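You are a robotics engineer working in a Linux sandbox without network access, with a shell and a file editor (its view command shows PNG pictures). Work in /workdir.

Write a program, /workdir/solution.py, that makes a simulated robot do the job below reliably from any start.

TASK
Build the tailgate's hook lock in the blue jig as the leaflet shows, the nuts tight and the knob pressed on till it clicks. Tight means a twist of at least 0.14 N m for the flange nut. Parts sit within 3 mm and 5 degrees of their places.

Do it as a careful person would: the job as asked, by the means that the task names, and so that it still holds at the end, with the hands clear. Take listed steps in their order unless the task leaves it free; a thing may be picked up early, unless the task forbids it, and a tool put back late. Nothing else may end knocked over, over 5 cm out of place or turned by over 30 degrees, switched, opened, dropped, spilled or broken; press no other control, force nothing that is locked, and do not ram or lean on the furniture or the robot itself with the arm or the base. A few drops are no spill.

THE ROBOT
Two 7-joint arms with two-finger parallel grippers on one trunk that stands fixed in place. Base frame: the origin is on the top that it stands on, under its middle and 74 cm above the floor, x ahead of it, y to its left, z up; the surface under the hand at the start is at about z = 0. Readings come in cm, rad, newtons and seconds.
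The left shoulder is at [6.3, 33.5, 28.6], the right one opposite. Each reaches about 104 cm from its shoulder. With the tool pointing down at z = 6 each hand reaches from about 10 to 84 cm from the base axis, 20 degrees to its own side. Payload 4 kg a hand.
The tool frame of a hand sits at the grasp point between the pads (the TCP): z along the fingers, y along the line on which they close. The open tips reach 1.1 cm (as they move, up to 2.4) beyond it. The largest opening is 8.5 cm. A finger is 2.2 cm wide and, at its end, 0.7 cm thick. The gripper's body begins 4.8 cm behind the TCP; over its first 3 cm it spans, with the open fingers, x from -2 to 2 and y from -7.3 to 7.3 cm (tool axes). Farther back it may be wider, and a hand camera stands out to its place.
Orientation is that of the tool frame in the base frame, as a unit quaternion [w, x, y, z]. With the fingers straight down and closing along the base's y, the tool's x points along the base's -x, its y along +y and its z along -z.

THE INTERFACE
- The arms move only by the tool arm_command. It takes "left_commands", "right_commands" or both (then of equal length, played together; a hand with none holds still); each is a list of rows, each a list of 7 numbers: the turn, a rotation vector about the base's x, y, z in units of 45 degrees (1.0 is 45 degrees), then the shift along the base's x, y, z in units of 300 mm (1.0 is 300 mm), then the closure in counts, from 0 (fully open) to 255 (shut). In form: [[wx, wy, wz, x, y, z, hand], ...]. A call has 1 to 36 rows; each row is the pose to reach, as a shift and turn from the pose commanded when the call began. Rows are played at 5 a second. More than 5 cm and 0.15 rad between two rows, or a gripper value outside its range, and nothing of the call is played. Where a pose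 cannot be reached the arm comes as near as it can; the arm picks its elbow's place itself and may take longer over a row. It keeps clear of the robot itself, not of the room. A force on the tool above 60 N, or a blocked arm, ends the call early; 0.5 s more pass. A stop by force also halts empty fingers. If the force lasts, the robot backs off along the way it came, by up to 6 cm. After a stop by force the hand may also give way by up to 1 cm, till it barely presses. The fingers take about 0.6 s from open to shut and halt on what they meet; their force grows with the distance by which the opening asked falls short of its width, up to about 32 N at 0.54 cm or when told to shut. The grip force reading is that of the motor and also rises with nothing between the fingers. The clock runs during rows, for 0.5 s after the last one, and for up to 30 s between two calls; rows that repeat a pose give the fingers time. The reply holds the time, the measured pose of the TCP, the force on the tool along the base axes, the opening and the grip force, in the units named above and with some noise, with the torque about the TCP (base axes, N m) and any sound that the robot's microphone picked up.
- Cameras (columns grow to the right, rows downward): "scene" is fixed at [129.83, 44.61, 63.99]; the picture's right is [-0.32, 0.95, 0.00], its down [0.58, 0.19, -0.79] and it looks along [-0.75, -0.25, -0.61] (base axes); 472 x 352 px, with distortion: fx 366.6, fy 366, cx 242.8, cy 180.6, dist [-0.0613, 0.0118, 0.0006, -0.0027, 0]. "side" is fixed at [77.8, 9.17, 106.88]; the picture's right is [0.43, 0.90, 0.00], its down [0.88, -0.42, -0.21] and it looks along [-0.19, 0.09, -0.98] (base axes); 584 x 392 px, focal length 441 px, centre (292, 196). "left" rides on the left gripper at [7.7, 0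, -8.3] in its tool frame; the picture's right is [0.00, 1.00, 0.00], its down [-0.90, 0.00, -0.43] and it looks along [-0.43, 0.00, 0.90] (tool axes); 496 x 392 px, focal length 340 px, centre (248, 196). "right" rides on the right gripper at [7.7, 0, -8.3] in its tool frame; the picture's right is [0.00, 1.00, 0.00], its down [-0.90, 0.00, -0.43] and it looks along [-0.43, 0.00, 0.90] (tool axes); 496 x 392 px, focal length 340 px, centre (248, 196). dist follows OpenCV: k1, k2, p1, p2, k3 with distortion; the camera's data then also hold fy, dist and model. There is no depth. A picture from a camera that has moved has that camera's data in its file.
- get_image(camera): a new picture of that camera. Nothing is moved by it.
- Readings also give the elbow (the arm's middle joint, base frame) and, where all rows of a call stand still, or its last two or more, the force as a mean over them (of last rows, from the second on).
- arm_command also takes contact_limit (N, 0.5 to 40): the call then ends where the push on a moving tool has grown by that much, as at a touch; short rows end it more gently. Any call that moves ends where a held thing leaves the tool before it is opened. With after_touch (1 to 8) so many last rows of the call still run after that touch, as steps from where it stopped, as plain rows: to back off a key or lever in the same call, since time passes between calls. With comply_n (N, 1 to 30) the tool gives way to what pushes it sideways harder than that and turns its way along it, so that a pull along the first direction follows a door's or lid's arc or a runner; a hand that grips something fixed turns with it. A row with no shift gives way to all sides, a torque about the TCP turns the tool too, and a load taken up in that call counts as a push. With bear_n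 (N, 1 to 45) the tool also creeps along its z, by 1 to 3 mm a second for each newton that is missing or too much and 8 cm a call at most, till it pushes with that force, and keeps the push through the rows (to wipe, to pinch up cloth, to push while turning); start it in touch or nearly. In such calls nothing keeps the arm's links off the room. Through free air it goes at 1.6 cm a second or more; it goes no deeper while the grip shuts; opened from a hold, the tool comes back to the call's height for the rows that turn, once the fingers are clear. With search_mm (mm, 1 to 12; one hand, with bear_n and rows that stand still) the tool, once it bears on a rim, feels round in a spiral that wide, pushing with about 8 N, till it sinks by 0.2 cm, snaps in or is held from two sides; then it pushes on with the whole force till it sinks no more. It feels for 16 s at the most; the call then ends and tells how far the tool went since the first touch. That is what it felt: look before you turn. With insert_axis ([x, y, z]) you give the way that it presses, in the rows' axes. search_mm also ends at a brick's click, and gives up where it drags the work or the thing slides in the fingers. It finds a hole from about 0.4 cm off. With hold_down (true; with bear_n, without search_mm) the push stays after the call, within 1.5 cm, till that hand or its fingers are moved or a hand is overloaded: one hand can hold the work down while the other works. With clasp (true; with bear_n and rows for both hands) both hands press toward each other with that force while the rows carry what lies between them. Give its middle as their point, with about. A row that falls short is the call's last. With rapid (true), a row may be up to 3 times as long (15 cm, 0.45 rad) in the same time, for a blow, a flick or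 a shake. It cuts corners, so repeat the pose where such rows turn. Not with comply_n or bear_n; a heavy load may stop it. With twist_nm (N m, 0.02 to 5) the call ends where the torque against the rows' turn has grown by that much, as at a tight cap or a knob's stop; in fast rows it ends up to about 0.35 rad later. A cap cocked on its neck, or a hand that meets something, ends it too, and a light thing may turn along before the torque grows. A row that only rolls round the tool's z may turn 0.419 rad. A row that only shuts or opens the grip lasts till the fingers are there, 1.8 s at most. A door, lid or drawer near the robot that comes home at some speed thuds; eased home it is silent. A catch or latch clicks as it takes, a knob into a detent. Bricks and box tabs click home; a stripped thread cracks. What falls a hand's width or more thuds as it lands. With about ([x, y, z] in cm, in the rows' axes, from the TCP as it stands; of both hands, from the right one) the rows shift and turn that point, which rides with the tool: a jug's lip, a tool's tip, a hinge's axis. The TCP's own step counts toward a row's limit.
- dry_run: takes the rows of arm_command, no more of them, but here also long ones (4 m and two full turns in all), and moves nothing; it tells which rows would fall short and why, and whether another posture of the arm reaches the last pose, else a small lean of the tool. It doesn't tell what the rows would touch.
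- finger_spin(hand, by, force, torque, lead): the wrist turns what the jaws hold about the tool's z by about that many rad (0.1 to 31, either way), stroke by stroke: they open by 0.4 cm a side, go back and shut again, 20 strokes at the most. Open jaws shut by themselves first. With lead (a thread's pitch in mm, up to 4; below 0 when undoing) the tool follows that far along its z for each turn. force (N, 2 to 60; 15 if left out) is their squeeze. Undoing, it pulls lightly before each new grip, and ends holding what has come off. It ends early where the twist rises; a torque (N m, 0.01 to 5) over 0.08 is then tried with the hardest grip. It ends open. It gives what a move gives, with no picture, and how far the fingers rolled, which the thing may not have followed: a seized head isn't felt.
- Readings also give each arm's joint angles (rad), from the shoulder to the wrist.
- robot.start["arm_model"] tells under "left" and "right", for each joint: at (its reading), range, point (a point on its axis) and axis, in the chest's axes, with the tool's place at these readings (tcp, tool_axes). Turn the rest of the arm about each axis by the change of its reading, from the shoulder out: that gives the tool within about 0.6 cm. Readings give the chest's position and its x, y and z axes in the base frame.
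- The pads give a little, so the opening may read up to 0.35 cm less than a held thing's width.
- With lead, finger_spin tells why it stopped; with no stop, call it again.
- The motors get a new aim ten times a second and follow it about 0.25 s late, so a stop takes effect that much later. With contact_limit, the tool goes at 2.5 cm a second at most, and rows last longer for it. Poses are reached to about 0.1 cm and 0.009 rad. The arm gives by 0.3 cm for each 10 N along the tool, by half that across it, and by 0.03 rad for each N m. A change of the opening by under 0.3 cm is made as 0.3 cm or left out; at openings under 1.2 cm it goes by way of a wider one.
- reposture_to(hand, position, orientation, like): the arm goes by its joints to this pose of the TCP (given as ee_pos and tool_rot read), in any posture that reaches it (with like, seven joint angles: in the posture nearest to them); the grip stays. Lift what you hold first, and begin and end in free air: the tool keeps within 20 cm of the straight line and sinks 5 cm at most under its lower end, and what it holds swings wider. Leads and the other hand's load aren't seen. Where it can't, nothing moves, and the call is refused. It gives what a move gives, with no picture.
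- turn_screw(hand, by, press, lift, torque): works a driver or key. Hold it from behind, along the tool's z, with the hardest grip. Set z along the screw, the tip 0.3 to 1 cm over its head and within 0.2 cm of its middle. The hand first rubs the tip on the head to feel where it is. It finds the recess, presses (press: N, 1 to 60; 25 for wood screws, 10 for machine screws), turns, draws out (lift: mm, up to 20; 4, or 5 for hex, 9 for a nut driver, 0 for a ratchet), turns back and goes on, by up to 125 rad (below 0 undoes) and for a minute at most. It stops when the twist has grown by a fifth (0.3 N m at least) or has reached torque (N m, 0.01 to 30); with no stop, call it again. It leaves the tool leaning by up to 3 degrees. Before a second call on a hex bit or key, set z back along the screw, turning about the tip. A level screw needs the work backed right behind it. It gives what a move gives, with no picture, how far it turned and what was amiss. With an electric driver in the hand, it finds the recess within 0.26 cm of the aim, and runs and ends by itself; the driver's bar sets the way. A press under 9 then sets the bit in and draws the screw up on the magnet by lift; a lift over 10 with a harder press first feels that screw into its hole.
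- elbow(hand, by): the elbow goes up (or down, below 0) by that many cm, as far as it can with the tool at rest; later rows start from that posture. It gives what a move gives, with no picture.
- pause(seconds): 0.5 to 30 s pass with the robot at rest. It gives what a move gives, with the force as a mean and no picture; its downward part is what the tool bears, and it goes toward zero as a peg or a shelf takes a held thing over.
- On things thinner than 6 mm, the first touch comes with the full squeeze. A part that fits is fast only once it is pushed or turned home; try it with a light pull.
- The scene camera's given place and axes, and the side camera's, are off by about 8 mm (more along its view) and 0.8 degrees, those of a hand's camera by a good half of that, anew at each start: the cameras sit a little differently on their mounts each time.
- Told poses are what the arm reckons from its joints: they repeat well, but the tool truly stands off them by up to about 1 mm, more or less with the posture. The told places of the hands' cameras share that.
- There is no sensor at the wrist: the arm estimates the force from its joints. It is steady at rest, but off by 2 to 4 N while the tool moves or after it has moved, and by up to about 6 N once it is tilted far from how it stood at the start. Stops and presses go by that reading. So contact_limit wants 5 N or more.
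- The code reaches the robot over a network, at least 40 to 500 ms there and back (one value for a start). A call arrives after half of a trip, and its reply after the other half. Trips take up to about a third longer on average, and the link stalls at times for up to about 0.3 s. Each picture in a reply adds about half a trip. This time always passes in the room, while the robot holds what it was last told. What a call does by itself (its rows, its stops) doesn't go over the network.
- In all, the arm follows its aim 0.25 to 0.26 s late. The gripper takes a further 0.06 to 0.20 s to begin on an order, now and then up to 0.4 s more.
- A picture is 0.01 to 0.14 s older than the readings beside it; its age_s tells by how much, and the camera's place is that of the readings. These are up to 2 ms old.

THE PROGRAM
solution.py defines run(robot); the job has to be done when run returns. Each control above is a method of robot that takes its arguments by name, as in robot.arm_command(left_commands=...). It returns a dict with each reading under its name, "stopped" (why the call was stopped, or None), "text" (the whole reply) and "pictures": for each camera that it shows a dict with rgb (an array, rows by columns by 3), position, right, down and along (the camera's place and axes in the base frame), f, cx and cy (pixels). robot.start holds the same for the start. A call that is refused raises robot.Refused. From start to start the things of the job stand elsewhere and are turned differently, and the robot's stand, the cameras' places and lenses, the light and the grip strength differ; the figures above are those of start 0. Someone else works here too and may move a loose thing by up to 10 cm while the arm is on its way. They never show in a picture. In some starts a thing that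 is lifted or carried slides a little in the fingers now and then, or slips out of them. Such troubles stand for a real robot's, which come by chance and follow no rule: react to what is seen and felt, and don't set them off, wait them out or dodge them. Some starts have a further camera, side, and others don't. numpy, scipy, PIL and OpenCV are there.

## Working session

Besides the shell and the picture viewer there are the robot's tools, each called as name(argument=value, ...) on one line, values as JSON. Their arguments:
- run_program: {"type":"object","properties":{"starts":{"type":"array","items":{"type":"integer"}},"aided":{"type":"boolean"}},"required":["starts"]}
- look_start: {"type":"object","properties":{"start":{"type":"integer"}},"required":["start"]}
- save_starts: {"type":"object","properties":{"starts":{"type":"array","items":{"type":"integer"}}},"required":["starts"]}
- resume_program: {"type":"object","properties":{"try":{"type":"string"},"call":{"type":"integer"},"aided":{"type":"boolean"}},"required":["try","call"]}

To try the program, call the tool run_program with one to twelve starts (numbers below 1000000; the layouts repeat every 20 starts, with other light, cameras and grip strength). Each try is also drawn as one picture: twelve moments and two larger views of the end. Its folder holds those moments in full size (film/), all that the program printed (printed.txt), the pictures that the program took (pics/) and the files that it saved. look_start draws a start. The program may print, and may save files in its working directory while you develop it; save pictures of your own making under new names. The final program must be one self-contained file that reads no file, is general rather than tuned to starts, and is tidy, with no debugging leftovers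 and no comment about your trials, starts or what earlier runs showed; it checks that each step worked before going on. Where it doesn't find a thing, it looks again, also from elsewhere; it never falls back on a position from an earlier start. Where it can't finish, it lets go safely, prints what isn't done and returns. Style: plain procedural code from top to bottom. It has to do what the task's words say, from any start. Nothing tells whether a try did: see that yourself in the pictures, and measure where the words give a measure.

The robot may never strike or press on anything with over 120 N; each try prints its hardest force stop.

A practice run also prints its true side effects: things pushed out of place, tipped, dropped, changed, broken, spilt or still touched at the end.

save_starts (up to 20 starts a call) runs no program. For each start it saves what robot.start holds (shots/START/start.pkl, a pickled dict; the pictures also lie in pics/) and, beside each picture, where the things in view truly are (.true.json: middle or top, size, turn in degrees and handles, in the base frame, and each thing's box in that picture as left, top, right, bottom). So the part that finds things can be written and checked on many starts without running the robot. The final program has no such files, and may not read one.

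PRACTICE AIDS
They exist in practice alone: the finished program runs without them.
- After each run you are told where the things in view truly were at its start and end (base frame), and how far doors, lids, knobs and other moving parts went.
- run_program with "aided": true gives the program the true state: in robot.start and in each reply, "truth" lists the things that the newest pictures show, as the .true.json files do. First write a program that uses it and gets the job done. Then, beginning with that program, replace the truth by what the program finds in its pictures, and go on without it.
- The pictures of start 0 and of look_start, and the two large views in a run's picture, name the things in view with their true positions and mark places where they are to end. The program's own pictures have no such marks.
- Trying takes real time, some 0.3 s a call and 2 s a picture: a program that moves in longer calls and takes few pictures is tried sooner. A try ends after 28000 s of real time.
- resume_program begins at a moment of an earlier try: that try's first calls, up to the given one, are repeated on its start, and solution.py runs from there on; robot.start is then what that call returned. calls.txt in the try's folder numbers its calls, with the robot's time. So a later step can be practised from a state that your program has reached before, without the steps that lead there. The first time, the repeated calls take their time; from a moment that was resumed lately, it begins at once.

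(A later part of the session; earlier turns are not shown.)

```bash
cd /workdir && cat src/a_base.py src/b_parts.py src/d_arm.py
```

```text
"""Builds the tailgate's hook lock in the blue jig, step by step as the leaflet shows.

The arm on the jig's side does the work, guided by its hand camera. Lengths are in cm, angles in
rad, and a pose is a 4 x 4 matrix.
"""
from types import SimpleNamespace

import cv2
import numpy as np
from scipy import fft, ndimage
from scipy.spatial import ConvexHull
from scipy.spatial.transform import Rotation

S = SimpleNamespace()  # what the program knows of the robot and the table
UP = np.array([0.0, 0.0, 1.0])
inv = np.linalg.inv
norm = np.linalg.norm


class Slipped(Exception):
    """The held part has left the fingers."""


# ---------------------------------------------------------------- Geometry

def rot(vector):
    return Rotation.from_rotvec(vector).as_matrix()


def turn_of(matrix):
    return Rotation.from_matrix(matrix).as_rotvec()


def about(axis, angle):
    """Rotation about x, y or z (0, 1 or 2); an array of angles gives an array of rotations."""
    cross, angle = np.cross(np.eye(3), np.eye(3)[axis]), np.asarray(angle, float)[..., None, None]
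    return np.eye(3) + np.sin(angle) * cross + (1 - np.cos(angle)) * (cross @ cross)


def frame(place=(0, 0, 0), turn=np.eye(3)):
    pose = np.zeros(np.broadcast_shapes(np.shape(place)[:-1], np.shape(turn)[:-2]) + (4, 4))
    pose[..., :3, :3], pose[..., :3, 3], pose[..., 3, 3] = turn, place, 1
    return pose


def flat(x, y, z, yaw=0.0):
    return frame((x, y, z), about(2, yaw))


def raised(pose, height):
    return frame((0, 0, height)) @ pose


def apply(pose, points):
    points = np.asarray(points, float)
    if pose.ndim == 2:
        return points @ pose[:3, :3].T + pose[:3, 3]
    return points @ pose[:, :3, :3].transpose(0, 2, 1) + pose[:, None, :3, 3]


def nudged(pose, step):
    """The pose shifted by step[:3] and turned about its own origin by step[3:]."""
    return frame(pose[:3, 3] + step[:3], rot(step[3:]) @ pose[:3, :3])


def change(old, new):
    """The step that nudges the old pose into the new one."""
    return np.r_[new[:3, 3] - old[:3, 3], turn_of(new[:3, :3] @ old[:3, :3].T)]


def pose_grid(xs, ys, yaws):
    """Poses on the table."""
    x, y, yaw = (values.ravel() for values in np.meshgrid(xs, ys, yaws))
    return frame(np.c_[x, y, np.full(len(x), S.table)], about(2, yaw))


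def yaw_of(pose):
    return np.arctan2(pose[1, 0], pose[0, 0])


def unit(vectors):
    return vectors / (norm(vectors, axis=-1, keepdims=True) + 1e-12)


def wrap(angle):
    return (angle + np.pi) % (2 * np.pi) - np.pi


# ---------------------------------------------------------------- Shapes made of convex pieces

def ring(x, y, radius, z, count=32):
    angle = np.arange(count) * 2 * np.pi / count
    return np.c_[x + radius * np.cos(angle), y + radius * np.sin(angle), np.full(count, z)]


def lathe(profile, x=0.0, y=0.0, count=32):
    """A turned piece, from (radius, z) pairs."""
    return np.vstack([ring(x, y, radius, z, count) for radius, z in profile])


def slab(discs, low, high):
    """A flat piece stretched round (x, y, radius) discs."""
    return np.vstack([ring(x, y, radius, z) for x, y, radius in discs for z in (low, high)])


def box(x0, x1, y0, y1, z0, z1):
    return np.array([[x, y, z] for x in (x0, x1) for y in (y0, y1) for z in (z0, z1)], float)


def planes_of(piece):
    """The planes that bound a convex piece; a box also gets some across its edges, to tell distances better."""
    planes = np.unique(ConvexHull(piece).equations.round(5), axis=0)
    if len(planes) > 6:
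        return planes
    normals = unit(np.array([way for way in np.ndindex(3, 3, 3) if way.count(1) < 2]) - 1.0)
    return np.vstack([planes, np.c_[normals, -(piece @ normals.T).max(0)]])


def depth_in(planes, points):
    """How deep the points lie in a convex piece; below zero outside."""
    return -(points @ planes[:, :3].T + planes[:, 3]).max(1)


def hull_edges(piece, spacing):
    """Rows of (point, direction, one face's normal, the other's) along a piece's edges."""
    hull, rows = ConvexHull(piece), []
    for face, (corners, others) in enumerate(zip(hull.simplices, hull.neighbors)):
        for k, other in enumerate(others):
            first, second = hull.equations[[face, other], :3]
            if other < face or first @ second > 0.9999:
                continue
            a, b = piece[corners[k - 1]], piece[corners[k - 2]]
            count = max(1, round(norm(b - a) / spacing))
            for share in (np.arange(count) + 0.5) / count:
                rows.append([a + share * (b - a), unit(b - a), first, second])
    return np.array(rows)


def hull_skin(piece, spacing):
    """Rows of (point, normal) spread over a piece's faces."""
    hull, random = ConvexHull(piece), np.random.default_rng(0)
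    corners = piece[hull.simplices]
    area = norm(np.cross(corners[:, 1] - corners[:, 0], corners[:, 2] - corners[:, 0]), axis=1)
    face = random.choice(len(area), int(hull.area / spacing ** 2) + 1, p=area / area.sum())
    points = np.einsum("nk,nkd->nd", random.dirichlet([1, 1, 1], len(face)), corners[face])
    return np.stack([points, hull.equations[face, :3]], 1)


def shape(pieces, holes=(), spacing=0.2):
    """Edges and skin of a body made of convex pieces; holes are (x, y, radius, z of the rim)."""
    planes = [planes_of(piece) for piece in pieces]
    edges, skin = [], []
    for k, piece in enumerate(pieces):
        rim, face = hull_edges(piece, spacing), hull_skin(piece, 1.5 * spacing)
        for other in planes[:k] + planes[k + 1:]:
            for side, across in ((2, 3), (3, 2)):
                outside = rim[:, 0] + 0.03 * rim[:, side] - 0.005 * rim[:, across]
                rim = rim[(depth_in(other, outside) < 0) | (abs(rim[:, side, 2]) > 0.95)]
            face = face[depth_in(other, face[:, 0] + 0.03 * face[:, 1]) < 0]
        edges.append(rim)
        skin.append(face)
    skin = np.vstack(skin)
    for x, y, radius, z in holes:
        out = ring(0, 0, 1, 0, max(16, int(2 * np.pi * radius / spacing)))
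        edges.append(np.stack([out * radius + (x, y, z), np.cross(UP, out), 0 * out + (UP if z else -UP), -out], 1))
        skin = skin[norm(skin[:, 0, :2] - (x, y), axis=1) > radius]
    edges = np.vstack(edges)
    points = np.vstack([edges[:, 0], skin[skin[:, 1, 2] < -0.9, 0]])
    sparse = points[np.unique(np.floor(points / (4 * spacing)), axis=0, return_index=True)[1]]
    return SimpleNamespace(pieces=pieces, planes=planes, holes=holes, edges=edges, skin=skin,
                           corners=np.vstack(pieces), points=sparse)


def inside(body, pose, points):
    """Which points lie in a placed body's material."""
    local = apply(inv(pose), points)
    solid = np.max([depth_in(planes, local) for planes in body.planes], 0) > 0
    for x, y, radius, _ in body.holes:
        solid &= norm(local[:, :2] - (x, y), axis=1) > radius
    return solid


# ---------------------------------------------------------------- The parts and their places

STUDS = [(-4.2, 0.0), (4.2, 0.0), (0.0, 2.6)]  # for the hook, the lever and the buffer
TAILS = [(-3.4, -3.2), (3.4, -3.2)]
PIN_HOLE = (7.3, 0.0)
NEST = flat(-0.06, 0.08, 1.0)  # the back plate in the jig
LEAFLET = np.array([(-21, 0, 0.3), (21, 0, 0.3), (21, 14.5, 28.3), (-21, 14.5, 28.3)])  # its face, on a stand


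def tube(outer, inner, height):
    return shape([lathe([(outer, 0), (outer, height)])], [(0, 0, inner, height), (0, 0, inner, 0)], 0.15)


def jig_shape():
    blocks = [box(x - 1.46, x + 1.46, y - 0.29, y + 0.29, 0.9, 1.5) for x in (-4.55, 5.5) for y in (-5.09, 5.09)]
    stops = [box(-7.73, -7.16, -3.39, -1.15, 0.9, 1.5), box(8.77, 9.34, -4.09, -2.15, 0.9, 1.5)]
    striker = [lathe([(2.7, 0.9), (2.7, 1.68)], -10.8, 0.15), lathe([(0.8, 1.4), (0.8, 3.1), (0.56, 3.6)], -10.8, 0.15)]
    fork = [box(9.65, 13, -1.62, 1.92, 0.9, 1.68), box(9.73, 10.83, 1.35, 1.85, 1.4, 2.31),
            box(9.73, 10.83, -1.55, -1.05, 1.4, 2.31)]
    bolts = [lathe([(0.83, 0.9), (0.83, 1.23)], x, y) for x in (-13.73, 13.73) for y in (-5.56, 5.56)]
    return shape([box(-15, 15, -6.8, 6.8, 0, 1)] + blocks + stops + striker + fork + bolts, spacing=0.3)


def hook_shape():
    spine = [(0, 0), (-2.87, 1.25), (-6.7, 1.87), (-7.57, 1.64), (-8.27, 0.94), (-8.5, 0), (-8.27, -0.94)]
    arm = [slab([(*a, 0.98), (*b, 0.98)], 0, 1) for a, b in zip(spine, spine[1:])]
    return shape([slab([(0, 0, 1.71), (0.8, -3.2, 1.11)], 0, 1)] + arm, [(0, 0, 0.84, 1), (0.8, -3.2, 0.43, 1)])


def lever_shape():
    pieces = [slab([(0, 0, 1.71), (-0.8, -3.2, 1.11)], 0, 1), slab([(0, 0, 1), (8, 0, 1)], 0, 1),
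              lathe([(0.5, 0.9), (0.5, 2.4), (0.38, 2.8)], 8, 0)]
    return shape(pieces, [(0, 0, 0.84, 1), (-0.8, -3.2, 0.43, 1), (3.1, 0, 0.45, 1)])


def back_shape():
    studs = [lathe([(0.49, 0.1), (0.49, 5.15), (0.39, 5.48)], x, y) for x, y in STUDS]
    return shape([box(-7, 8.61, -4.8, 4.49, 0, 0.25), box(-6.96, 8.56, 4.26, 4.5, 0, 2.56)] + studs,
                 [(*PIN_HOLE, 0.45, 0.25)], 0.25)


def cover_shape():
    sheet = slab([(x, y, 0.65) for x in (-5.38, 7.98) for y in (-3.87, 3.27)], 0, 0.25)
    return shape([sheet, box(-2.5, 2.5, -4.78, -4.54, 0, 2.35)],
                 [(x, y, 0.53, 0.25) for x, y in STUDS] + [(*PIN_HOLE, 0.45, 0.25)], 0.25)


def make_shapes():
    return {
        "jig": jig_shape(),
        "leaflet": shape([np.vstack([LEAFLET, box(-21, 21, 0, 14.7, 0, 0.1)])], spacing=0.8),
        "pin block": shape([box(-8.1, 8.1, -1.8, 1.8, 0, 4.2)], spacing=0.4),
        "washer stand": shape([box(-5, 5, -2, 2, 0, 0.3)] + [box(x - 0.7, x + 0.7, -2, 2, 0.1, 1.2) for x in (-3, 3)],
                              spacing=0.3),
        "back plate": back_shape(),
        "buffer": tube(1.09, 0.55, 3.3),
        "bush": tube(0.79, 0.53, 3.3),
        "washer": tube(1.48, 0.86, 0.4),
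        "lever": lever_shape(),
        "hook": hook_shape(),
        "link bar": shape([slab([(-3.4, 0, 1.01), (3.4, 0, 1.01)], 0, 0.8)], [(x, 0, 0.43, 0.8) for x in (-3.4, 3.4)]),
        "link pin": shape([lathe([(0.79, 1.7), (0.79, 2.55), (0.7, 2.7)]),
                           lathe([(0.28, 0), (0.39, 0.3), (0.39, 1.75)])], spacing=0.15),
        "collar": tube(1.25, 0.85, 1.8),
        "cover plate": cover_shape(),
        "nut": shape([lathe([(1.08, 0), (1.08, 0.2)]), lathe([(0.98, 0.1), (0.98, 1.4)], count=6)],
                     [(0, 0, 0.5, 1.4), (0, 0, 0.5, 0)], 0.15),
        "safety pin": shape([lathe([(0.24, 0), (0.38, 0.45), (0.38, 3.85)]), lathe([(0.7, 3.8), (0.7, 4.85)]),
                             lathe([(1.1, 4.8), (1.1, 5.6), (0.88, 5.8)])], spacing=0.15),
        "knob": shape([lathe([(0.87, 0), (0.87, 0.9)]), lathe([(0.87, 0.86), (1.39, 1.88), (1.5, 2.6), (1.2, 3.3)])],
                      spacing=0.15),
    }


# ---------------------------------------------------------------- The arm and the hand

UPPER_ARM, FOREARM, WRIST = 42.08, 31.43, 30.95
LOWEST = np.array([-1.7, -2.2, -3.05, 0.04, -1.55, -2.0, -2.92])  # the joints' ranges, as far as they are used
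HIGHEST = np.array([1.7, 2.2, 3.05, 2.53, 1.55, 2.0, 2.92])
HALF_TURN = np.diag([-1.0, -1.0, 1.0])
MOUNT = frame((7.7, 0, -8.35), about(2, np.pi / 2) @ about(0, np.radians(-25.5)))  # the hand camera
OPEN = 8.5


def shoulder():
    return np.array([6.0, 33.0 * S.side, 28.57])


def joints_for(poses):
    """Joint angles with the elbow straight up, and how far they stay inside their limits."""
    arm = poses[..., :3, 3] - WRIST * poses[..., :3, 2] - shoulder()
    span, swing = norm(arm, axis=-1), np.arctan2(arm[..., 1], arm[..., 0])
    bend = np.arccos(np.clip((span ** 2 - UPPER_ARM ** 2 - FOREARM ** 2) / (2 * UPPER_ARM * FOREARM), -1, 1))
    pitch = np.arccos(arm[..., 2] / span) - np.arctan2(FOREARM * np.sin(bend), UPPER_ARM + FOREARM * np.cos(bend))
    rest = about(1, -pitch - bend) @ about(2, -swing) @ poses[..., :3, :3] @ HALF_TURN
    roll = np.arctan(rest[..., 1, 2] / (rest[..., 0, 2] + 1e-12))
    rest = about(2, -roll) @ rest
    nod, spin = np.arctan2(rest[..., 0, 2], rest[..., 2, 2]), np.arctan2(rest[..., 1, 0], rest[..., 1, 1])
    joints = np.stack([-S.side * swing, pitch, 0 * pitch, bend, S.side * roll, nod, S.side * spin], -1)
    margin = np.minimum(joints - LOWEST, HIGHEST - joints) * (1, 1, 1, 3, 1, 1, 1)
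    return joints, np.minimum(margin.min(-1), (UPPER_ARM + FOREARM - 0.6 - span) / 6)


def pose_at(joints):
    turn = about(2, -S.side * joints[..., 0]) @ about(1, joints[..., 1])
    place = shoulder() + UPPER_ARM * turn[..., 2]
    turn = turn @ about(2, S.side * joints[..., 2]) @ about(1, joints[..., 3])
    place = place + FOREARM * turn[..., 2]
    turn = turn @ about(2, S.side * joints[..., 4]) @ about(1, joints[..., 5]) @ about(2, S.side * joints[..., 6])
    return frame(place + WRIST * turn[..., 2], turn @ HALF_TURN)


def joint_distance(joints, others):
    return norm((joints - others) * (1.5, 1.5, 1, 1.5, 1, 1, 0.7), axis=-1)


def shoulder_load(poses, weight):
    """The moment in N m that the shoulder bears with a weight in N in the hand; it lifts about 33.5."""
    joints = joints_for(poses)[0]
    outward = unit((poses[..., :3, 3] - WRIST * poses[..., :3, 2] - shoulder()) * (1, 1, 0))
    upper, fore = np.sin(joints[..., 1]), np.sin(joints[..., 1] + joints[..., 3])
    hand = (poses[..., :3, 2] * outward).sum(-1)
    return 20.1 * upper + 9.5 * fore + 3.04 * hand + weight * (UPPER_ARM * upper + FOREARM * fore + WRIST * hand) / 100


def attitude(yaw, lean):
    """The tool pointing down with its camera towards yaw; a lean lifts the camera's side."""
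    return about(2, yaw) @ about(1, -np.asarray(lean)) @ np.diag([1.0, -1.0, -1.0])


def tip_at(opening):
    """How far the finger tips reach beyond the TCP."""
    return np.sqrt(5.75 ** 2 - (opening / 2 - 0.57) ** 2) - 3.3


def finger_solids(opening):
    """The fingers as they block the hand camera's view, in the tool frame."""
    tip, y = tip_at(opening), opening / 2
    links = [box(-1.5, 1.5, y, y + 1.7, tip - 5, tip - 3.6), box(-1.7, 1.7, y, y + 3.2, tip - 5.6, tip - 4.3),
             box(-2, 2, 0.6, 7.3, -9.5, -7.6)]
    finger = [box(-1.2, 1.2, y - 0.06, y + 0.8, tip - 3.8, tip + 0.1),
              box(-1.05, 1.05, y + 0.1, y + 1.5, tip - 4, tip - 0.5), np.vstack(links)]
    pieces = [piece * (1, side, 1) for piece in finger for side in (1, -1)]
    return SimpleNamespace(pieces=pieces, planes=[planes_of(piece) for piece in pieces])


def hand_balls(opening):
    """The hand as rows of (x, y, z, radius) in the tool frame."""
    tip, y = tip_at(opening), opening / 2
    balls = [(x, y + out, tip - back, 0) for x in np.linspace(-1.1, 1.1, 5) for out in (0, 0.7)
             for back in (0, 0.7, 1.5, 2.5, 3.5)]
    balls += [(x, y + 1.35, tip - back, 0) for x in (-0.9, 0, 0.9) for back in (0.65, 1.5, 2.5, 3.5)]
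    knuckle = np.array([y + 2.3, tip - 5.2])
    links = [*np.linspace((y + 0.9, tip - 4.5), knuckle, 3), *np.linspace(knuckle, (y / 3 + 5.2, -8.4), 4)[1:]]
    balls += [(x, *link, 0.95) for x in (-0.8, 0.8) for link in links]
    balls += [(x, across, -6.2, 1.4) for x in (-0.8, 0.8) for across in (0.7, 2.1)]
    half = np.array(balls + [(5.5, 3.2, -16.3, 2.8)])
    body = [(0, 0, -z, 4.6) for z in (11, 14, 18, 22, 26)] + [(0, 0, -WRIST, 5.5)]
    fittings = [(8.3, 0, -10.4, 2.4), (5, 0, -11.5, 1.5), (-4.5, 0, -10.7, 2.9), (5.5, 0, -16.3, 2.8)]
    return np.vstack([half, half * (1, -1, 1, 1), body, fittings])


def own_solids():
    """The robot's mast and pedestals, and the room that the resting arm takes."""
    pieces = [lathe([(5.5, 0), (5.5, 8)]), box(-10, 8.6, -3.6, 3.6, 7.5, 13), lathe([(3, 0), (3, 90)], count=12),
              lathe([(5, 0), (5, 36)], 6, 33 * S.side, 16), box(-20, 70, -60, -21, 0, 90) * (1, S.side, 1)]
    return solids(SimpleNamespace(pieces=pieces, planes=[planes_of(piece) for piece in pieces]), np.eye(4))


def obstacles(*but):
    """Solids of all that stands about, but for the given things."""
    return S.own + [solid for thing in S.things if not any(thing is other for other in (S.held, *but))
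                    for solid in solids(S.shapes[thing.kind], thing.pose)]


def clearance(poses, balls, around, most=2.0):
    """For each pose, the least gap between the balls and the solids around; the table is left out."""
    points = apply(poses, balls[:, :3])
    gaps, radii = np.full(points.shape[:2], most), np.broadcast_to(balls[:, 3], points.shape[:2])
    low, high = points.min(0) - balls[:, 3:], points.max(0) + balls[:, 3:]
    for planes, middle, radius in around:
        which = np.flatnonzero(norm(np.clip(middle, low, high) - middle, axis=1) < radius + most)
        if len(which):
            pose, ball = np.nonzero(norm(points[:, which] - middle, axis=2) < radius + most + balls[which, 3])
            near = (pose, which[ball])
            gaps[near] = np.minimum(gaps[near], -depth_in(planes, points[near]) - radii[near])
    return gaps.min(1)


def lowest(poses, balls):
    return (poses[:, 2, :3] @ balls[:, :3].T + poses[:, 2, 3:] - balls[:, 3]).min(1)


def moving_balls():
    """The hand as it is now, with what it holds; that takes more room while its seat in the fingers is in doubt."""
    balls = hand_balls(opening())
    if S.held is None:
        return balls
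    points = apply(S.grip, S.shapes[S.held.kind].points)
    return np.vstack([balls, np.c_[points, np.full(len(points), S.doubt)]])


def free_room(poses):
    """The gap from the hand and its load to anything, the table included."""
    balls = moving_balls()
    return np.minimum(clearance(poses, balls, obstacles()), lowest(poses, balls) - S.table)


# ---------------------------------------------------------------- Moving

def reading(name):
    return np.array(S.reply[f"{S.hand}_{name}"], float)


def tool():
    return frame(reading("ee_pos"), Rotation.from_quat(np.roll(reading("tool_rot"), -1)).as_matrix())


def opening():
    return float(np.clip(reading("opening"), 0, OPEN))


def counts(width):
    return int(np.clip(round((8.55 - width) / 0.0337), 0, 255))


def take(reply):
    """Keeps the reply to a move; tells whether the move ran to its end."""
    S.reply = reply
    S.aim = tool()
    S.clicked |= "snap" in reply["text"] or "click" in reply["text"]
    if S.held is not None and (opening() < 0.3 * S.width or "left the tool" in (reply["stopped"] or "")):
        raise Slipped
    return not reply["stopped"]


def play(steps, **options):
    """Plays rows, each a shift and a turn from the present aim; tells whether the tool got to their end."""
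    rows = [[*map(float, step[3:] / (np.pi / 4)), *map(float, step[:3] / 30), S.closure] for step in steps]
    aim = nudged(S.aim, steps[-1])
    try:
        ran = take(S.robot.arm_command(**{f"{S.hand}_commands": rows}, **options))
    except S.robot.Refused:
        return False
    if not ran or "bear_n" in options:
        return ran
    error = change(aim, tool())
    if norm(error[:3]) < 0.3 and norm(error[3:]) < 0.03:
        S.aim = nudged(aim, 0.3 * error)  # the joints move in steps, so the tool scatters round its aim
    return norm(error[:3]) < 1 and norm(error[3:]) < 0.1


def glide(goal, stride=3.0, **options):
    """Moves the tool in a straight line, by at most stride a row; tells whether it got there."""
    while True:
        step = change(S.aim, goal)
        rows = int(max(norm(step[:3]) / stride, norm(step[3:]) / 0.12)) + 1
        if not play([step * k / rows for k in range(1, min(rows, 36) + 1)], **options):
            return False
        if rows <= 36:
            return True


def set_fingers(width):
    if counts(width) != S.closure:
        S.closure = counts(width)
        play(np.zeros((2, 6)))


def swing(joints):
    """Goes by the joints to a posture, in halves where the whole way is refused."""
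    now, goal = reading("joint angles"), pose_at(joints)
    try:
        return take(S.robot.reposture_to(
            hand=S.hand, position=goal[:3, 3].tolist(), like=np.clip(joints, LOWEST, HIGHEST).tolist(),
            orientation=np.roll(Rotation.from_matrix(goal[:3, :3]).as_quat(), 1).tolist()))
    except S.robot.Refused:
        return abs(joints - now).max() > 0.3 and swing((now + joints) / 2) and swing(joints)


def postures_along(stops):
    return np.vstack([np.linspace(*leg, 24 // (len(stops) - 1) + 1) for leg in zip(stops, stops[1:])])


def stops_between(first, last, tilt):
    """Postures that lead from one to another and tip a load by less than tilt; None if there are none."""
    if S.held is None or tilt > 3:
        return np.array([first, last])
    poses = pose_at(np.linspace(first, last, 5)[1:-1])
    turns = rot(np.cross(poses[:, :3, :3] @ S.grip[:3, 2], UP)) @ poses[:, :3, :3]
    levelled, margin = joints_for(frame(poses[:, :3, 3] + WRIST * (turns[..., 2] - poses[:, :3, 2]), turns))
    for stops in [np.array([first, last])] + [np.array([first, *levelled, last])] * int(margin.min() > 0):
        tilts = np.arccos(np.clip((pose_at(postures_along(stops)) @ S.grip)[:, 2, 2], -1, 1))
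        if tilts.max() < tilts[0] + tilt:
            return stops
    return None


def route(start, now, goal, tilt):
    """The lowest clear way to a pose: up, across by the joints, and down. Gives the pose that it rises to and the
    postures that it goes across by, or None."""
    needed = min(1.2, *(free_room(np.array([start, goal])) - 0.1))
    for height in min(start[2, 3], goal[2, 3]) + np.array([0, 3, 6, 10, 15, 21, 28]):
        ends = np.array([raised(pose, max(0, height - pose[2, 3])) for pose in (start, goal)])
        upright = np.array([np.linspace(pose, end, 8) for pose, end in zip((start, goal), ends)])
        (rising, sinking), margin = joints_for(upright)
        if margin[1].min() < 0 or margin[0].min() < min(0, margin[0, 0]) - 0.05:
            continue
        stops = stops_between(now + rising[-1] - rising[0], sinking[-1], tilt)
        if stops is None or max(abs(np.diff(joints, axis=0)).max() for joints in (rising, sinking)) > 0.5:
            continue
        across = free_room(pose_at(postures_along(stops)))
        if (across[3:-3].min() > 1 and across.min() > needed - 0.3
                and free_room(np.vstack(upright)).min() > min(needed, 0.2) - 0.2):
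            return ends[0], stops[1:]
    return None


def follow(top, stops, goal):
    """Goes along a route; tells whether the tool got to its end."""
    if top[2, 3] > tool()[2, 3] + 0.2 and not glide(top):
        return False
    return all(swing(stop) for stop in stops) and (pose_at(stops[-1])[2, 3] < goal[2, 3] + 0.1 or glide(goal))


def detours(start, now, goal):
    """Free poses that lie between two others by the joints, with the tool as tilted as it is, and its resting pose."""
    spots = pose_grid(np.arange(25, 90, 10), np.arange(-5, 36, 10) * S.side, np.arange(12) * np.pi / 6)
    poses = np.vstack([raised(spots, height) for height in (13, 21, 30)]) @ frame(turn=start[:3, :3])
    joints, margin = joints_for(poses)
    costs = joint_distance(joints, now) ** 2 + joint_distance(joints, joints_for(goal)[0]) ** 2
    poses = poses[np.argsort(costs + 1e3 * (margin < 0.1))[:min(100, np.sum(margin >= 0.1))]]
    return [S.home, *poses[free_room(poses) > 1.5][:40:2]]


def travel(goal):
    """Takes the tool to a pose without touching anything; tells whether it got there."""
    start, now = tool(), reading("joint angles")
    step = change(start, goal)
    shift, turn = norm(step[:3]), norm(step[3:])
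    alike = abs(joints_for(goal)[0] - now).max() < 1.4 and abs(now[2]) < 0.3
    if (shift < 8 and turn < 0.45) or (shift < 14 and turn < 1.3 and alike):
        line = np.array([nudged(start, share * step) for share in np.linspace(0, 1, 12)])
        room = free_room(line)
        if room.min() > min(1.0, room[0] - 0.1, room[-1] - 0.1) and joints_for(line)[1].min() > 0:
            return glide(goal)
    for tilt in (0.2, 0.4, np.pi) if S.held is not None and S.swivels else (np.pi,):
        way = route(start, now, goal, tilt)
        if way is not None:
            return follow(*way, goal)
        for via in detours(start, now, goal):
            first = route(start, now, via, tilt)
            second = first and route(via, joints_for(via)[0], goal, tilt)
            if second:
                return follow(*first, via) and follow(*second, goal)
    return False
```

```bash
cd /workdir && cat src/i_build.py src/r_run.py; cat t.py; cat dev.py x_run.py; cat build.py
```

```text
# ---------------------------------------------------------------- The leaflet's steps

# Each part, the step whose part it goes on, its place there, and the heights over that place at which it threads on.
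STEPS = [
    ("back plate", None, NEST[:3, 3], (0.5,)),
    ("buffer", 0, (*STUDS[2], 0.25), (5.2, 3.3)),
    ("bush", 0, (*STUDS[0], 0.25), (5.2, 3.3)),
    ("bush", 0, (*STUDS[1], 0.25), (5.2, 3.3)),
    ("washer", 2, (0, 0, 0), (5.2, 3.3)),
    ("washer", 3, (0, 0, 0), (5.2, 3.3)),
    ("lever", 3, (0, 0, 0.4), (4.8, 2.9)),
    ("hook", 2, (0, 0, 0.4), (4.8, 2.9, 1.8)),
    ("link bar", 0, (0, TAILS[0][1], 1.65), (0,)),
    ("link pin", 8, (-3.4, 0, -0.9), (1.7, 0.9)),
    ("link pin", 8, (3.4, 0, -0.9), (1.7, 0.9)),
    ("collar", 2, (0, 0, 1.4), (3.8, 1.9)),
    ("collar", 3, (0, 0, 1.4), (3.8, 1.9)),
    ("cover plate", 0, (0, 0, 3.55), (1.9,)),
    ("nut", 0, (*STUDS[0], 3.8), (1.7,)),
    ("nut", 0, (*STUDS[1], 3.8), (1.7,)),
    ("nut", 0, (*STUDS[2], 3.8), (1.7,)),
    ("safety pin", 13, (*PIN_HOLE, -3.55), (3.8, 1.65, 0.25)),
    ("knob", 6, (8, 0, 1), (1.8,)),
]

# How far over their places some parts are let go, spun or pressed.
SHORT = {"washer": 0.3, "nut": 0.95, "knob": 0.5}
PITCH, TIGHT = 0.15, 0.25  # of the nuts' thread, and their twist in N m
NUT_GRIP = 2.75  # the TCP's height over a nut's foot


def goal_of(number):
    """Where a step's part is to go, from how the parts under it sit."""
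    kind, base, place, _ = STEPS[number]
    yaw = yaw_of(S.jig.pose if base is None or kind in ("hook", "lever") else S.built[0].pose)
    spot = apply(S.jig.pose if base is None else S.built[base].pose, place)
    if kind == "link bar":
        ends = np.array([apply(S.built[7].pose, (0.8, -3.2, 1)), apply(S.built[6].pose, (-0.8, -3.2, 1))])
        spot, yaw = ends.mean(0), np.arctan2(*(ends[1] - ends[0])[1::-1])
    return flat(*spot, yaw)


def find_lock(views):
    """Fits the jig and all that is built to the views, and then the lock alone, which has some play in the jig."""
    if S.held is not None:
        load = S.shapes[S.held.kind]
        views = [altered(view, blockers=view.blockers + solids(load, view.tool @ S.grip)) for view in views]
    for things, slack in (([S.jig, *S.built], (0.1, 0.1, 0.03, 1e-4, 1e-4, 0.002)),
                          (S.built, (0.05, 0.05, 1e-4, 1e-4, 1e-4, 0.005))):
        if things:
            motion = fit([part_of(thing) for thing in things], views, S.jig.pose, slack, obstacles(*things))
            note("lock", change(S.jig.pose, motion @ S.jig.pose))
            for thing in things:
                thing.pose = motion @ thing.pose


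def settle(thing, views):
    """Measures how a part has come to sit in the lock; gives how well it then matches the views."""
    body, blockers, pivot = S.shapes[thing.kind], obstacles(thing), flat(*thing.pose[:3, 3], yaw_of(thing.pose))
    starts = [thing.pose @ flat(0, 0, 0, k * np.pi / 15) for k in range(5 if thing.kind == "nut" else 1)]
    fits = [fit([(body, start)], views, pivot, (0.05, 0.05, 0.002, 1e-4, 1e-4, 0.02), blockers) @ start
            for start in starts]
    matches = [support(body, pose, views, blockers) for pose in fits]
    note("settle", thing.kind, max(matches), change(thing.pose, fits[np.argmax(matches)]))
    thing.pose = fits[np.argmax(matches)]
    return max(matches)


def sits_home(thing):
    """Looks whether a part that was just let go is in its place; where that is in doubt, from two more sides."""
    views, place = [snap()], thing.pose
    find_lock(views)
    if settle(thing, views) > 0.7:
        return True
    thing.pose = place
    for _ in range(2):
        views += look_at(middle_of(thing), 22, unlike=views, subject=thing, slant=0.45)
    return settle(thing, views) > (0.4 if thing.kind in ("nut", "knob") else 0.55)


def line_up(number, plan):
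    """Brings the held part just over its place, and measures both; gives its goal, or None."""
    lift, views = STEPS[number][3][0] + 0.8, []
    for height in (lift + 4, lift):
        if not travel(raised(goal_of(number) @ plan.spin, height) @ inv(S.grip)):
            return None
        views.append(snap())
        if not check_grip(views[-1]):
            return None
        find_lock(views)
    goal = goal_of(number) @ plan.spin
    askew = norm(change(inv(plan.hold), S.grip)[3:]) > 0.1
    seated = raised(goal, SHORT.get(S.held.kind, 0)) @ inv(S.grip)
    if askew and np.isinf(crowding(seated[None], S.width, obstacles())[0]):
        return None
    return goal if glide(raised(goal, lift) @ inv(S.grip)) else None


def run_down_nut(goal):
    """Spins the held nut from the start of its thread till it is tight; tells whether it went all the way."""
    thing, S.held, rolled = S.held, None, 0
    start = frame((*tool()[:2, 3], goal[2, 3] + SHORT["nut"] + NUT_GRIP), tool()[:3, :3])
    for _ in range(6):
        level = start[2, 3] - min(rolled * PITCH / (2 * np.pi), SHORT["nut"])
        if tool()[2, 3] > level + 0.25:
            set_fingers(ajar(S.width))
            glide(frame((*start[:2, 3], level), tool()[:3, :3]), 0.1, contact_limit=6)
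        try:
            take(S.robot.finger_spin(hand=S.hand, by=25, lead=10 * PITCH, torque=TIGHT))
        except S.robot.Refused:
            set_fingers(ajar(S.width))
            break
        S.closure = counts(opening())
        rolled += float(S.reply["text"].split("fingers rolled:")[1].split()[0])
        if S.reply["stopped"]:
            break
    note("rolled", rolled, S.reply["stopped"])
    tight = "torque asked" in (S.reply["stopped"] or "") and rolled * PITCH / (2 * np.pi) > SHORT["nut"] - 0.35
    thing.pose = goal
    glide(over(thing, tool(), 1.2), 1.5)
    return tight


def press_on_knob():
    """Presses the held knob on, harder each time, till it clicks; tells whether it did."""
    for force in (14, 20, 26, 32):
        if not S.clicked:
            play(np.zeros((6, 6)), bear_n=force, insert_axis=[0, 0, -1])
            note("pressed", force, tool()[2, 3], S.clicked)
    for _ in range(4):
        if reading("ft_force")[2] > 4:
            glide(raised(tool(), 0.04 * reading("ft_force")[2]), 0.15)
    return S.clicked


def build_in(number, plan):
    """Takes the held part to its place and fits it there; tells whether it went home."""
    thing, short = S.held, SHORT.get(S.held.kind, 0)
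    for spiral in (2, 3, 4):
        goal = line_up(number, plan)
        if goal is None:
            return False
        above, S.clicked = tool(), False
        aside = 0.07 * min(thing.tries, 1) * about(2, 2.4 * thing.tries)[0]  # a new try aims a little elsewhere
        thing.tries += 1
        lower(frame(aside + short * UP) @ goal, list(np.subtract(STEPS[number][3], short)), spiral)
        check_grip(snap())
        note("seat", change(raised(goal, short), tool() @ S.grip), reading("ft_force"))
        if height_over(goal) < short + 0.3 and (thing.kind != "knob" or press_on_knob()):
            break
        low = tool()
        if not glide(above, 0.3, contact_limit=weight_of(thing) + 9) and tool()[2, 3] < above[2, 3] - 0.7:
            glide(low, 0.3, contact_limit=10)  # it sticks, and must not lift the lock
            if height_over(goal) < 0.25:
                break
            let_go()
            forget(thing)
            return False
    else:
        return False
    if thing.kind == "nut":
        done = run_down_nut(goal)
    else:
        let_go()
        thing.pose, done = goal, True
    if not (done and sits_home(thing)):
        forget(thing)
        return False
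    return True


def is_home(thing, goal):
    """Whether a part is within 3 mm and 5 degrees of its place."""
    askew = KINDS[thing.kind][2] in (1, 2) and abs(thing.pose[:2, 0] @ goal[:2, 1]) > 0.08
    return norm(thing.pose[:3, 3] - goal[:3, 3]) < 0.28 and thing.pose[2, 2] > 0.998 and not askew


def bother(thing):
    """How much trouble a loose part promises; one that lies on the jig has to go first."""
    away = abs(norm((thing.pose[:3, 3] - shoulder())[:2]) - 48) / 50
    return len(thing.failed) + (thing.match < 0.8) + away - 3 * (overlap(thing, S.jig) > 0.3)


def try_step(number):
    """Makes one try at a step; gives the part if it is then built in."""
    kind, goal = STEPS[number][0], goal_of(number)
    thing = min(loose(kind), key=bother)
    if kind not in ("nut", "knob") and is_home(thing, goal):
        return thing
    goal = raised(goal, 0.3 * (kind == "washer"))
    plan = pick(thing, goal)
    if plan is not None and plan.final and build_in(number, plan):
        return thing
    if S.held is not None and not set_down(goal):
        put_down_here()
    return None


def do_step(number):
    """Tries a step till its part is built in, and looks for parts that go astray; tells whether that worked."""
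    kind, S.lost_holds = STEPS[number][0], []
    for _ in range(12):
        search_lost()
        if not loose(kind) and not search_table(kind):
            return False
        try:
            thing = try_step(number)
        except Slipped:
            note("SLIPPED", S.held.kind, (tool() @ S.grip)[:3, 3])
            thing, S.held.pose = None, tool() @ S.grip
            S.lost_holds.append(inv(S.grip))
            forget(S.held)
            S.held = None
            glide(raised(tool(), max(0, S.table + 14 - tool()[2, 3])))
        if thing is not None:
            thing.built = True
            S.built.append(thing)
            return True
    return False


# ---------------------------------------------------------------- The job

def find_work():
    """Finds the jig and the leaflet in the fixed cameras, failing that in all; tells whether both were seen."""
    pictures = {name: picture for name, picture in S.robot.start["pictures"].items() if name in ("scene", "side")}
    for _ in range(3):
        views = plain_views(pictures)
        seen = find_jig(views, pose_grid(np.arange(25, 80), np.arange(-30, 31), np.arange(24) * np.pi / 24))
        S.side = 1 if S.jig.pose[1, 3] > 0 else -1
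        facings = np.pi * (S.side > 0) + np.linspace(-0.5, 0.5, 21)
        if find_leaflet(views, pose_grid(np.arange(30, 75), np.arange(-22, 23), facings)) and seen:
            return True
        pictures = {name: S.robot.get_image(camera=name)["pictures"][name] for name in S.robot.start["pictures"]}
    return False


def survey():
    """Measures the jig and finds the parts with the hand camera; tells whether the jig could be measured."""
    for _ in range(3):
        S.mount, views = MOUNT, view_jig()
        if len(views) > 3:
            S.wood = wood_tint(views)
            for view in views:
                view.wood = S.wood
            if find_jig(views) and calibrate(views):
                break
    else:
        return False
    views += view_table()
    find_leaflet(views)
    take_stock(views, *table_side())
    note("missing", missing())
    for kind in missing():
        if not search(kind, views, *table_side()):
            search_table(kind)
    note("missing", missing())
    return True


def out_of_place():
    """Looks at the lock from three sides; gives the parts that should show in their places there and do not."""
    views = view_round(S.jig.pose[:3, 3] + 3 * UP, 28, 3)
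    find_lock(views)
    return [thing.kind for number, thing in enumerate(S.built) if shown_share(thing, views, obstacles(thing)) > 0.3
            and not (settle(thing, views) > 0.35 and is_home(thing, goal_of(number)))]


def build_lock():
    """Does the job and draws the hand back; gives what is amiss at the end, apart from the parts not built in."""
    if not find_work():
        return ["The jig or the leaflet was not found."]
    S.own, S.home = own_solids(), frame((42, 24 * S.side, 24), attitude(0, 0))
    if not rest_other_arm():
        return ["The idle arm did not get out of the way."]
    if survey():
        for number in range(len(STEPS)):
            if not do_step(number):
                break
    faults = [f"The {kind} is not seen in its place." for kind in out_of_place()] if S.built else []
    return faults if travel(S.home) else faults + ["The hand did not get back to its resting place."]


def run(robot):
    vars(S).clear()
    vars(S).update(robot=robot, reply=robot.start, shapes=make_shapes(), table=0.0, wood=None, mount=MOUNT, biases=[],
                   things=[], built=[], lost=[], shunned=[], held=None, doubt=0.0, swivels=False, closure=0,
                   clicked=False)
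    S.jig, S.leaflet = new_thing("jig", np.eye(4)), new_thing("leaflet", np.eye(4))
    faults = build_lock()
    if len(S.built) < len(STEPS):
        faults.append("Not built in: " + ", ".join(step[0] for step in STEPS[len(S.built):]))
    print("\n".join(faults) or "The lock is built.")
exec(open('sv.py').read())
import sys, os
def world(n):
    f = f'v/world{n}.pkl'
    V = load(n); S.lost=[]; S.lost_holds=[]; S.shunned=[]; S.doubt=0
    for t in S.things: t.failed=[]
    if not os.path.exists(f):
        take_stock(V, *table_side()); pickle.dump([(t.kind, t.pose) for t in loose()], open(f, 'wb'))
    else:
        for k, p in pickle.load(open(f, 'rb')): new_thing(k, p)
    return V
def fake(T):
    S.reply = {f'{S.hand}_ee_pos': T[:3, 3], f'{S.hand}_tool_rot': np.roll(Rotation.from_matrix(T[:3, :3]).as_quat(), 1), f'{S.hand}_joint angles': joints_for(T)[0], f'{S.hand}_opening': 2}
LEGS = []
def glide(goal, *a, **k): return True
def follow(top, stops, goal):
    P = pose_at(postures_along(np.array([joints_for(top)[0], *stops]))) @ S.grip; LEGS.append((len(stops), round(top[2, 3]), round(float(np.arccos(np.clip(P[:, 2, 2].min(), -1, 1))), 2))); return True
def trip(goal, out):
    LEGS.clear(); t = time.time(); S.home = frame((42, 24 * S.side, 24), attitude(0, 0)); ok = travel(goal)
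    if not ok: out.append(f'NONE-route {S.held.kind}')
    elif len(LEGS) > 1 or (S.swivels and LEGS and LEGS[0][2] > .2): out.append(f'{S.held.kind}{LEGS} {time.time() - t:.0f}s')
    return ok
def stage(th, g, out):
    for k in range(5):
        t1 = time.time(); p = choose_grasp(th, g); m = middle_of(th)
        if p is None: out.append(f"NONE {th.kind}[{m[0]:.0f},{m[1]:.0f}]"); return
        if p.cost > 5 or not p.final or k:
            out.append(f"{'' if p.final else 'S:'}{th.kind if not k else '>'}[{m[0]:.0f},{m[1]:.0f}] c{p.cost:.1f} l{np.degrees(np.arcsin((th.pose @ p.grasp)[2, 0])):.0f}" + (f" w{p.width}" if p.width != SITES[th.kind][0][5] else ''))
        S.held = th; S.width = p.width; S.grip = inv(p.hold); S.swivels = p.swivels; fake(raised(th.pose @ p.grasp, 4))
        if p.weak:
            S.held = None; d = unit((shoulder() - th.pose[:3, 3]) * (1, 1, 0)); d *= np.sign(norm((shoulder() - th.pose[:3, 3])[:2]) - 45); th.pose = frame(6 * d) @ th.pose; out.append('drag'); continue
        if p.swivels and shoulder_load(tool(), 5.3) > 33.1:
            for _ in range(6):
                if shoulder_load(raised(tool(), -4), weight_of(th)) > 33.1: fake(frame(2 * unit((shoulder() - tool()[:3, 3]) * (1, 1, 0))) @ tool())
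        if p.final:
            if trip(raised(g, max(STEPS[len(S.built)][3]) + 4.8) @ p.spin @ p.hold, out): S.held = None; break
        sp = spare_place(rest_for_grip(), g)
        if sp is not None: trip(raised(sp, 3) @ p.hold, out)
        S.held = None
        if sp is None: out[-1] += ' NOSPOT'; return
        th.pose = sp
        if time.time() - t1 > 15: out.append(f"slow {time.time() - t1:.0f}")
if __name__ == '__main__':
  for n in map(int, sys.argv[1:]):
    world(n); t0 = time.time(); out = []
    S.built = []
    for k, (kind, *_) in enumerate(STEPS[:int(os.environ.get('N', 19))]):
        goal = goal_of(k); g = raised(goal, .3 if kind == 'washer' else 0)
        th = loose(kind)[0]; stage(th, g, out)
        th.pose = goal; th.built = True; S.built.append(th)
    print(n, f"{time.time() - t0:.0f}s", ' | '.join(out), flush=True)
import pickle, time, copy, os, traceback, glob
np.set_printoptions(precision=3, suppress=True, linewidth=200)
def log(*a):
    with open('log.txt', 'a') as f: print(*a, file=f)
def note(*a): log('   #', *[round(float(x), 3) if isinstance(x, (float, np.floating)) else x for x in a])
def short(t):
    import re
    t = re.sub(r' \((left|right) hand\)', '', t).replace('the force on the tool changed by as much as was asked', 'TOUCH'); return re.sub('; the commanded pose.*', '', t)[:300]
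class Spy:
    def __init__(s, robot, n=0): s.r = robot; s.start = robot.start; s.Refused = robot.Refused; s.n = n
    def __getattr__(s, name):
        def call(**kw):
            s.n += 1
            try: r = getattr(s.r, name)(**kw)
            except s.Refused as e:
                s.n -= 1; log(s.n, name, 'REFUSED', str(e)[:200], np.array(kw.get('position', 0)), np.array(kw.get('like', 0)), S.reply[S.hand + '_joint angles']); raise
            h = getattr(S, 'hand', 'left')
            if name == 'get_image': log(s.n, 'image', kw['camera']); s.truth = r.get('truth'); return r
            rows = kw.get(h + '_commands'); opt = {k: v for k, v in kw.items() if 'commands' not in k and k not in ('hand', 'orientation', 'like', 'position')}
            d = f"{len(rows)}r d={np.array(rows[-1][3:6]) * 30} w={np.array(rows[-1][:3]) * np.pi / 4} g={rows[-1][6]}" if rows else ''
            if h + '_ee_pos' in r:
                extra = [l for l in r['text'].split('\n') if l.strip() and not l.startswith(('left_', 'right_', 't:', 'chest', 'left joints', 'right joints', 'stop'))]
                log(s.n, f"t={r['t']}", name[:6], d, opt or '', '->', r[h + '_ee_pos'], 'F', r[h + '_ft_force'], 'T', r[h + '_torque'], 'op', r[h + '_opening'], r[h + '_gripper_force'], short(r['stopped'] or ''), '|', ' / '.join(extra)[:400])
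            return r
        return call
def state():
    d = {k: v for k, v in vars(S).items() if k not in ('robot', 'shapes', 'reply')}
    d['reply'] = {k: v for k, v in S.reply.items() if k not in ('pictures', 'truth')}; return d
def checkpoint(tag):
    os.makedirs('cp', exist_ok=True); pickle.dump(state(), open(f'cp/{S.robot.n}.pkl', 'wb')); log('CHECKPOINT', S.robot.n, tag)
def restore(robot, run, n):
    vars(S).clear(); vars(S).update(pickle.load(open(f'/workdir/runs/{run}/cp/{n}.pkl', 'rb'))); S.shapes = make_shapes(); S.robot = Spy(robot, n); S.aim = getattr(S, 'aim', tool())
_make_view, _snap = make_view, snap
def make_view(picture):
    global LAST; LAST = picture; return _make_view(picture)
def snap():
    v = _snap(); os.makedirs('views', exist_ok=True)
    pickle.dump(({k: x for k, x in LAST.items() if k != 'rgb'}, cv2.imencode('.png', LAST['rgb'])[1], v.opening, state()), open(f'views/{S.robot.n}.pkl', 'wb')); return v
def moment(q, load=0.0):
    up, fo = np.sin(q[..., 1]), np.sin(q[..., 1] + q[..., 3]); T = pose_at(q); out = unit((T[..., :3, 3] - WRIST * T[..., :3, 2] - shoulder()) * (1, 1, 0))
    ha = (T[..., :3, 2] * out).sum(-1)
    return 9.81 * (2.05 * up + .97 * fo + .31 * ha) + load * (.4208 * up + .3143 * fo + .31 * ha)
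def wide_grip(view):
    body, pose = S.shapes[S.held.kind], view.tool @ S.grip; pivot = view.tool @ frame((0, 0, tip_at(view.opening) - 0.9)); best = []
    for a in (0, -.1, .1, -.2, .2, -.3, .3):
        for b in (0, -.1, .1):
            p = pivot @ frame(turn=rot([b, a, 0])) @ inv(pivot) @ pose
            p = fit([(body, p)], [view], pivot, (.05, .05, .05, .05, .05, .05), reaches=(12, 8, 5, 3, 2, 1.5)) @ p; best.append((support(body, p, [view]), p))
    m, p = max(best, key=lambda x: x[0]); return m, change(np.eye(4), inv(pivot) @ p @ inv(pose) @ pivot)
_run, _do_step = run, do_step
def do_step(number):
    checkpoint(f'step {number} {STEPS[number][0]}'); return _do_step(number)
def run(robot):
    try: _run(Spy(robot))
    except Exception: traceback.print_exc(); log(traceback.format_exc())
    checkpoint('end'); print(len(S.built), S.reply['t'], round(time.process_time()))
import sys,glob,re,ast
src=''.join(open(f).read() for f in sorted(glob.glob('/workdir/src/[a-y]_*.py')))
open('/workdir/core.py','w').write(src)
for f in sys.argv[1:]: src+='\n\n'+open(f).read()
if len(sys.argv) == 1:
    src = src.replace('def note(*words):\n    pass\n\n\n', '')
    src = re.sub(r'^ *note\(.*\n', '', src, flags=re.M); assert 'note(' not in src
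    tree = ast.parse(src); names = [n.id for n in ast.walk(tree) if isinstance(n, ast.Name) and isinstance(n.ctx, ast.Load)]
    for n in tree.body:
        for d in ([n.name] if isinstance(n, (ast.FunctionDef, ast.ClassDef)) else [x.id for t in n.targets for x in ast.walk(t) if isinstance(x, ast.Name)] if isinstance(n, ast.Assign) else []):
            if d not in names and d != 'run': print('unused', d)
        if isinstance(n, ast.FunctionDef):
            loads = {x.id for x in ast.walk(n) if isinstance(x, ast.Name) and isinstance(x.ctx, ast.Load)}
            for x in ast.walk(n):
                v = x.id if isinstance(x, ast.Name) and isinstance(x.ctx, ast.Store) else x.arg if isinstance(x, ast.arg) else None
                if v and v not in loads and v != '_': print('unused local', n.name, v)
    import builtins
    defined = {x.id for x in ast.walk(tree) if isinstance(x, ast.Name) and isinstance(x.ctx, ast.Store)} | {x.arg for x in ast.walk(tree) if isinstance(x, ast.arg)} | {x.name for x in ast.walk(tree) if isinstance(x, (ast.FunctionDef, ast.ClassDef))} | {a.asname or a.name for x in ast.walk(tree) if isinstance(x, (ast.Import, ast.ImportFrom)) for a in x.names} | set(dir(builtins))
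    print('undefined', set(names) - defined, 'long', [k + 1 for k, l in enumerate(src.split('\n')) if len(l) > 120], 'lines', src.count('\n'))
open('/workdir/solution.py','w').write(src)
```

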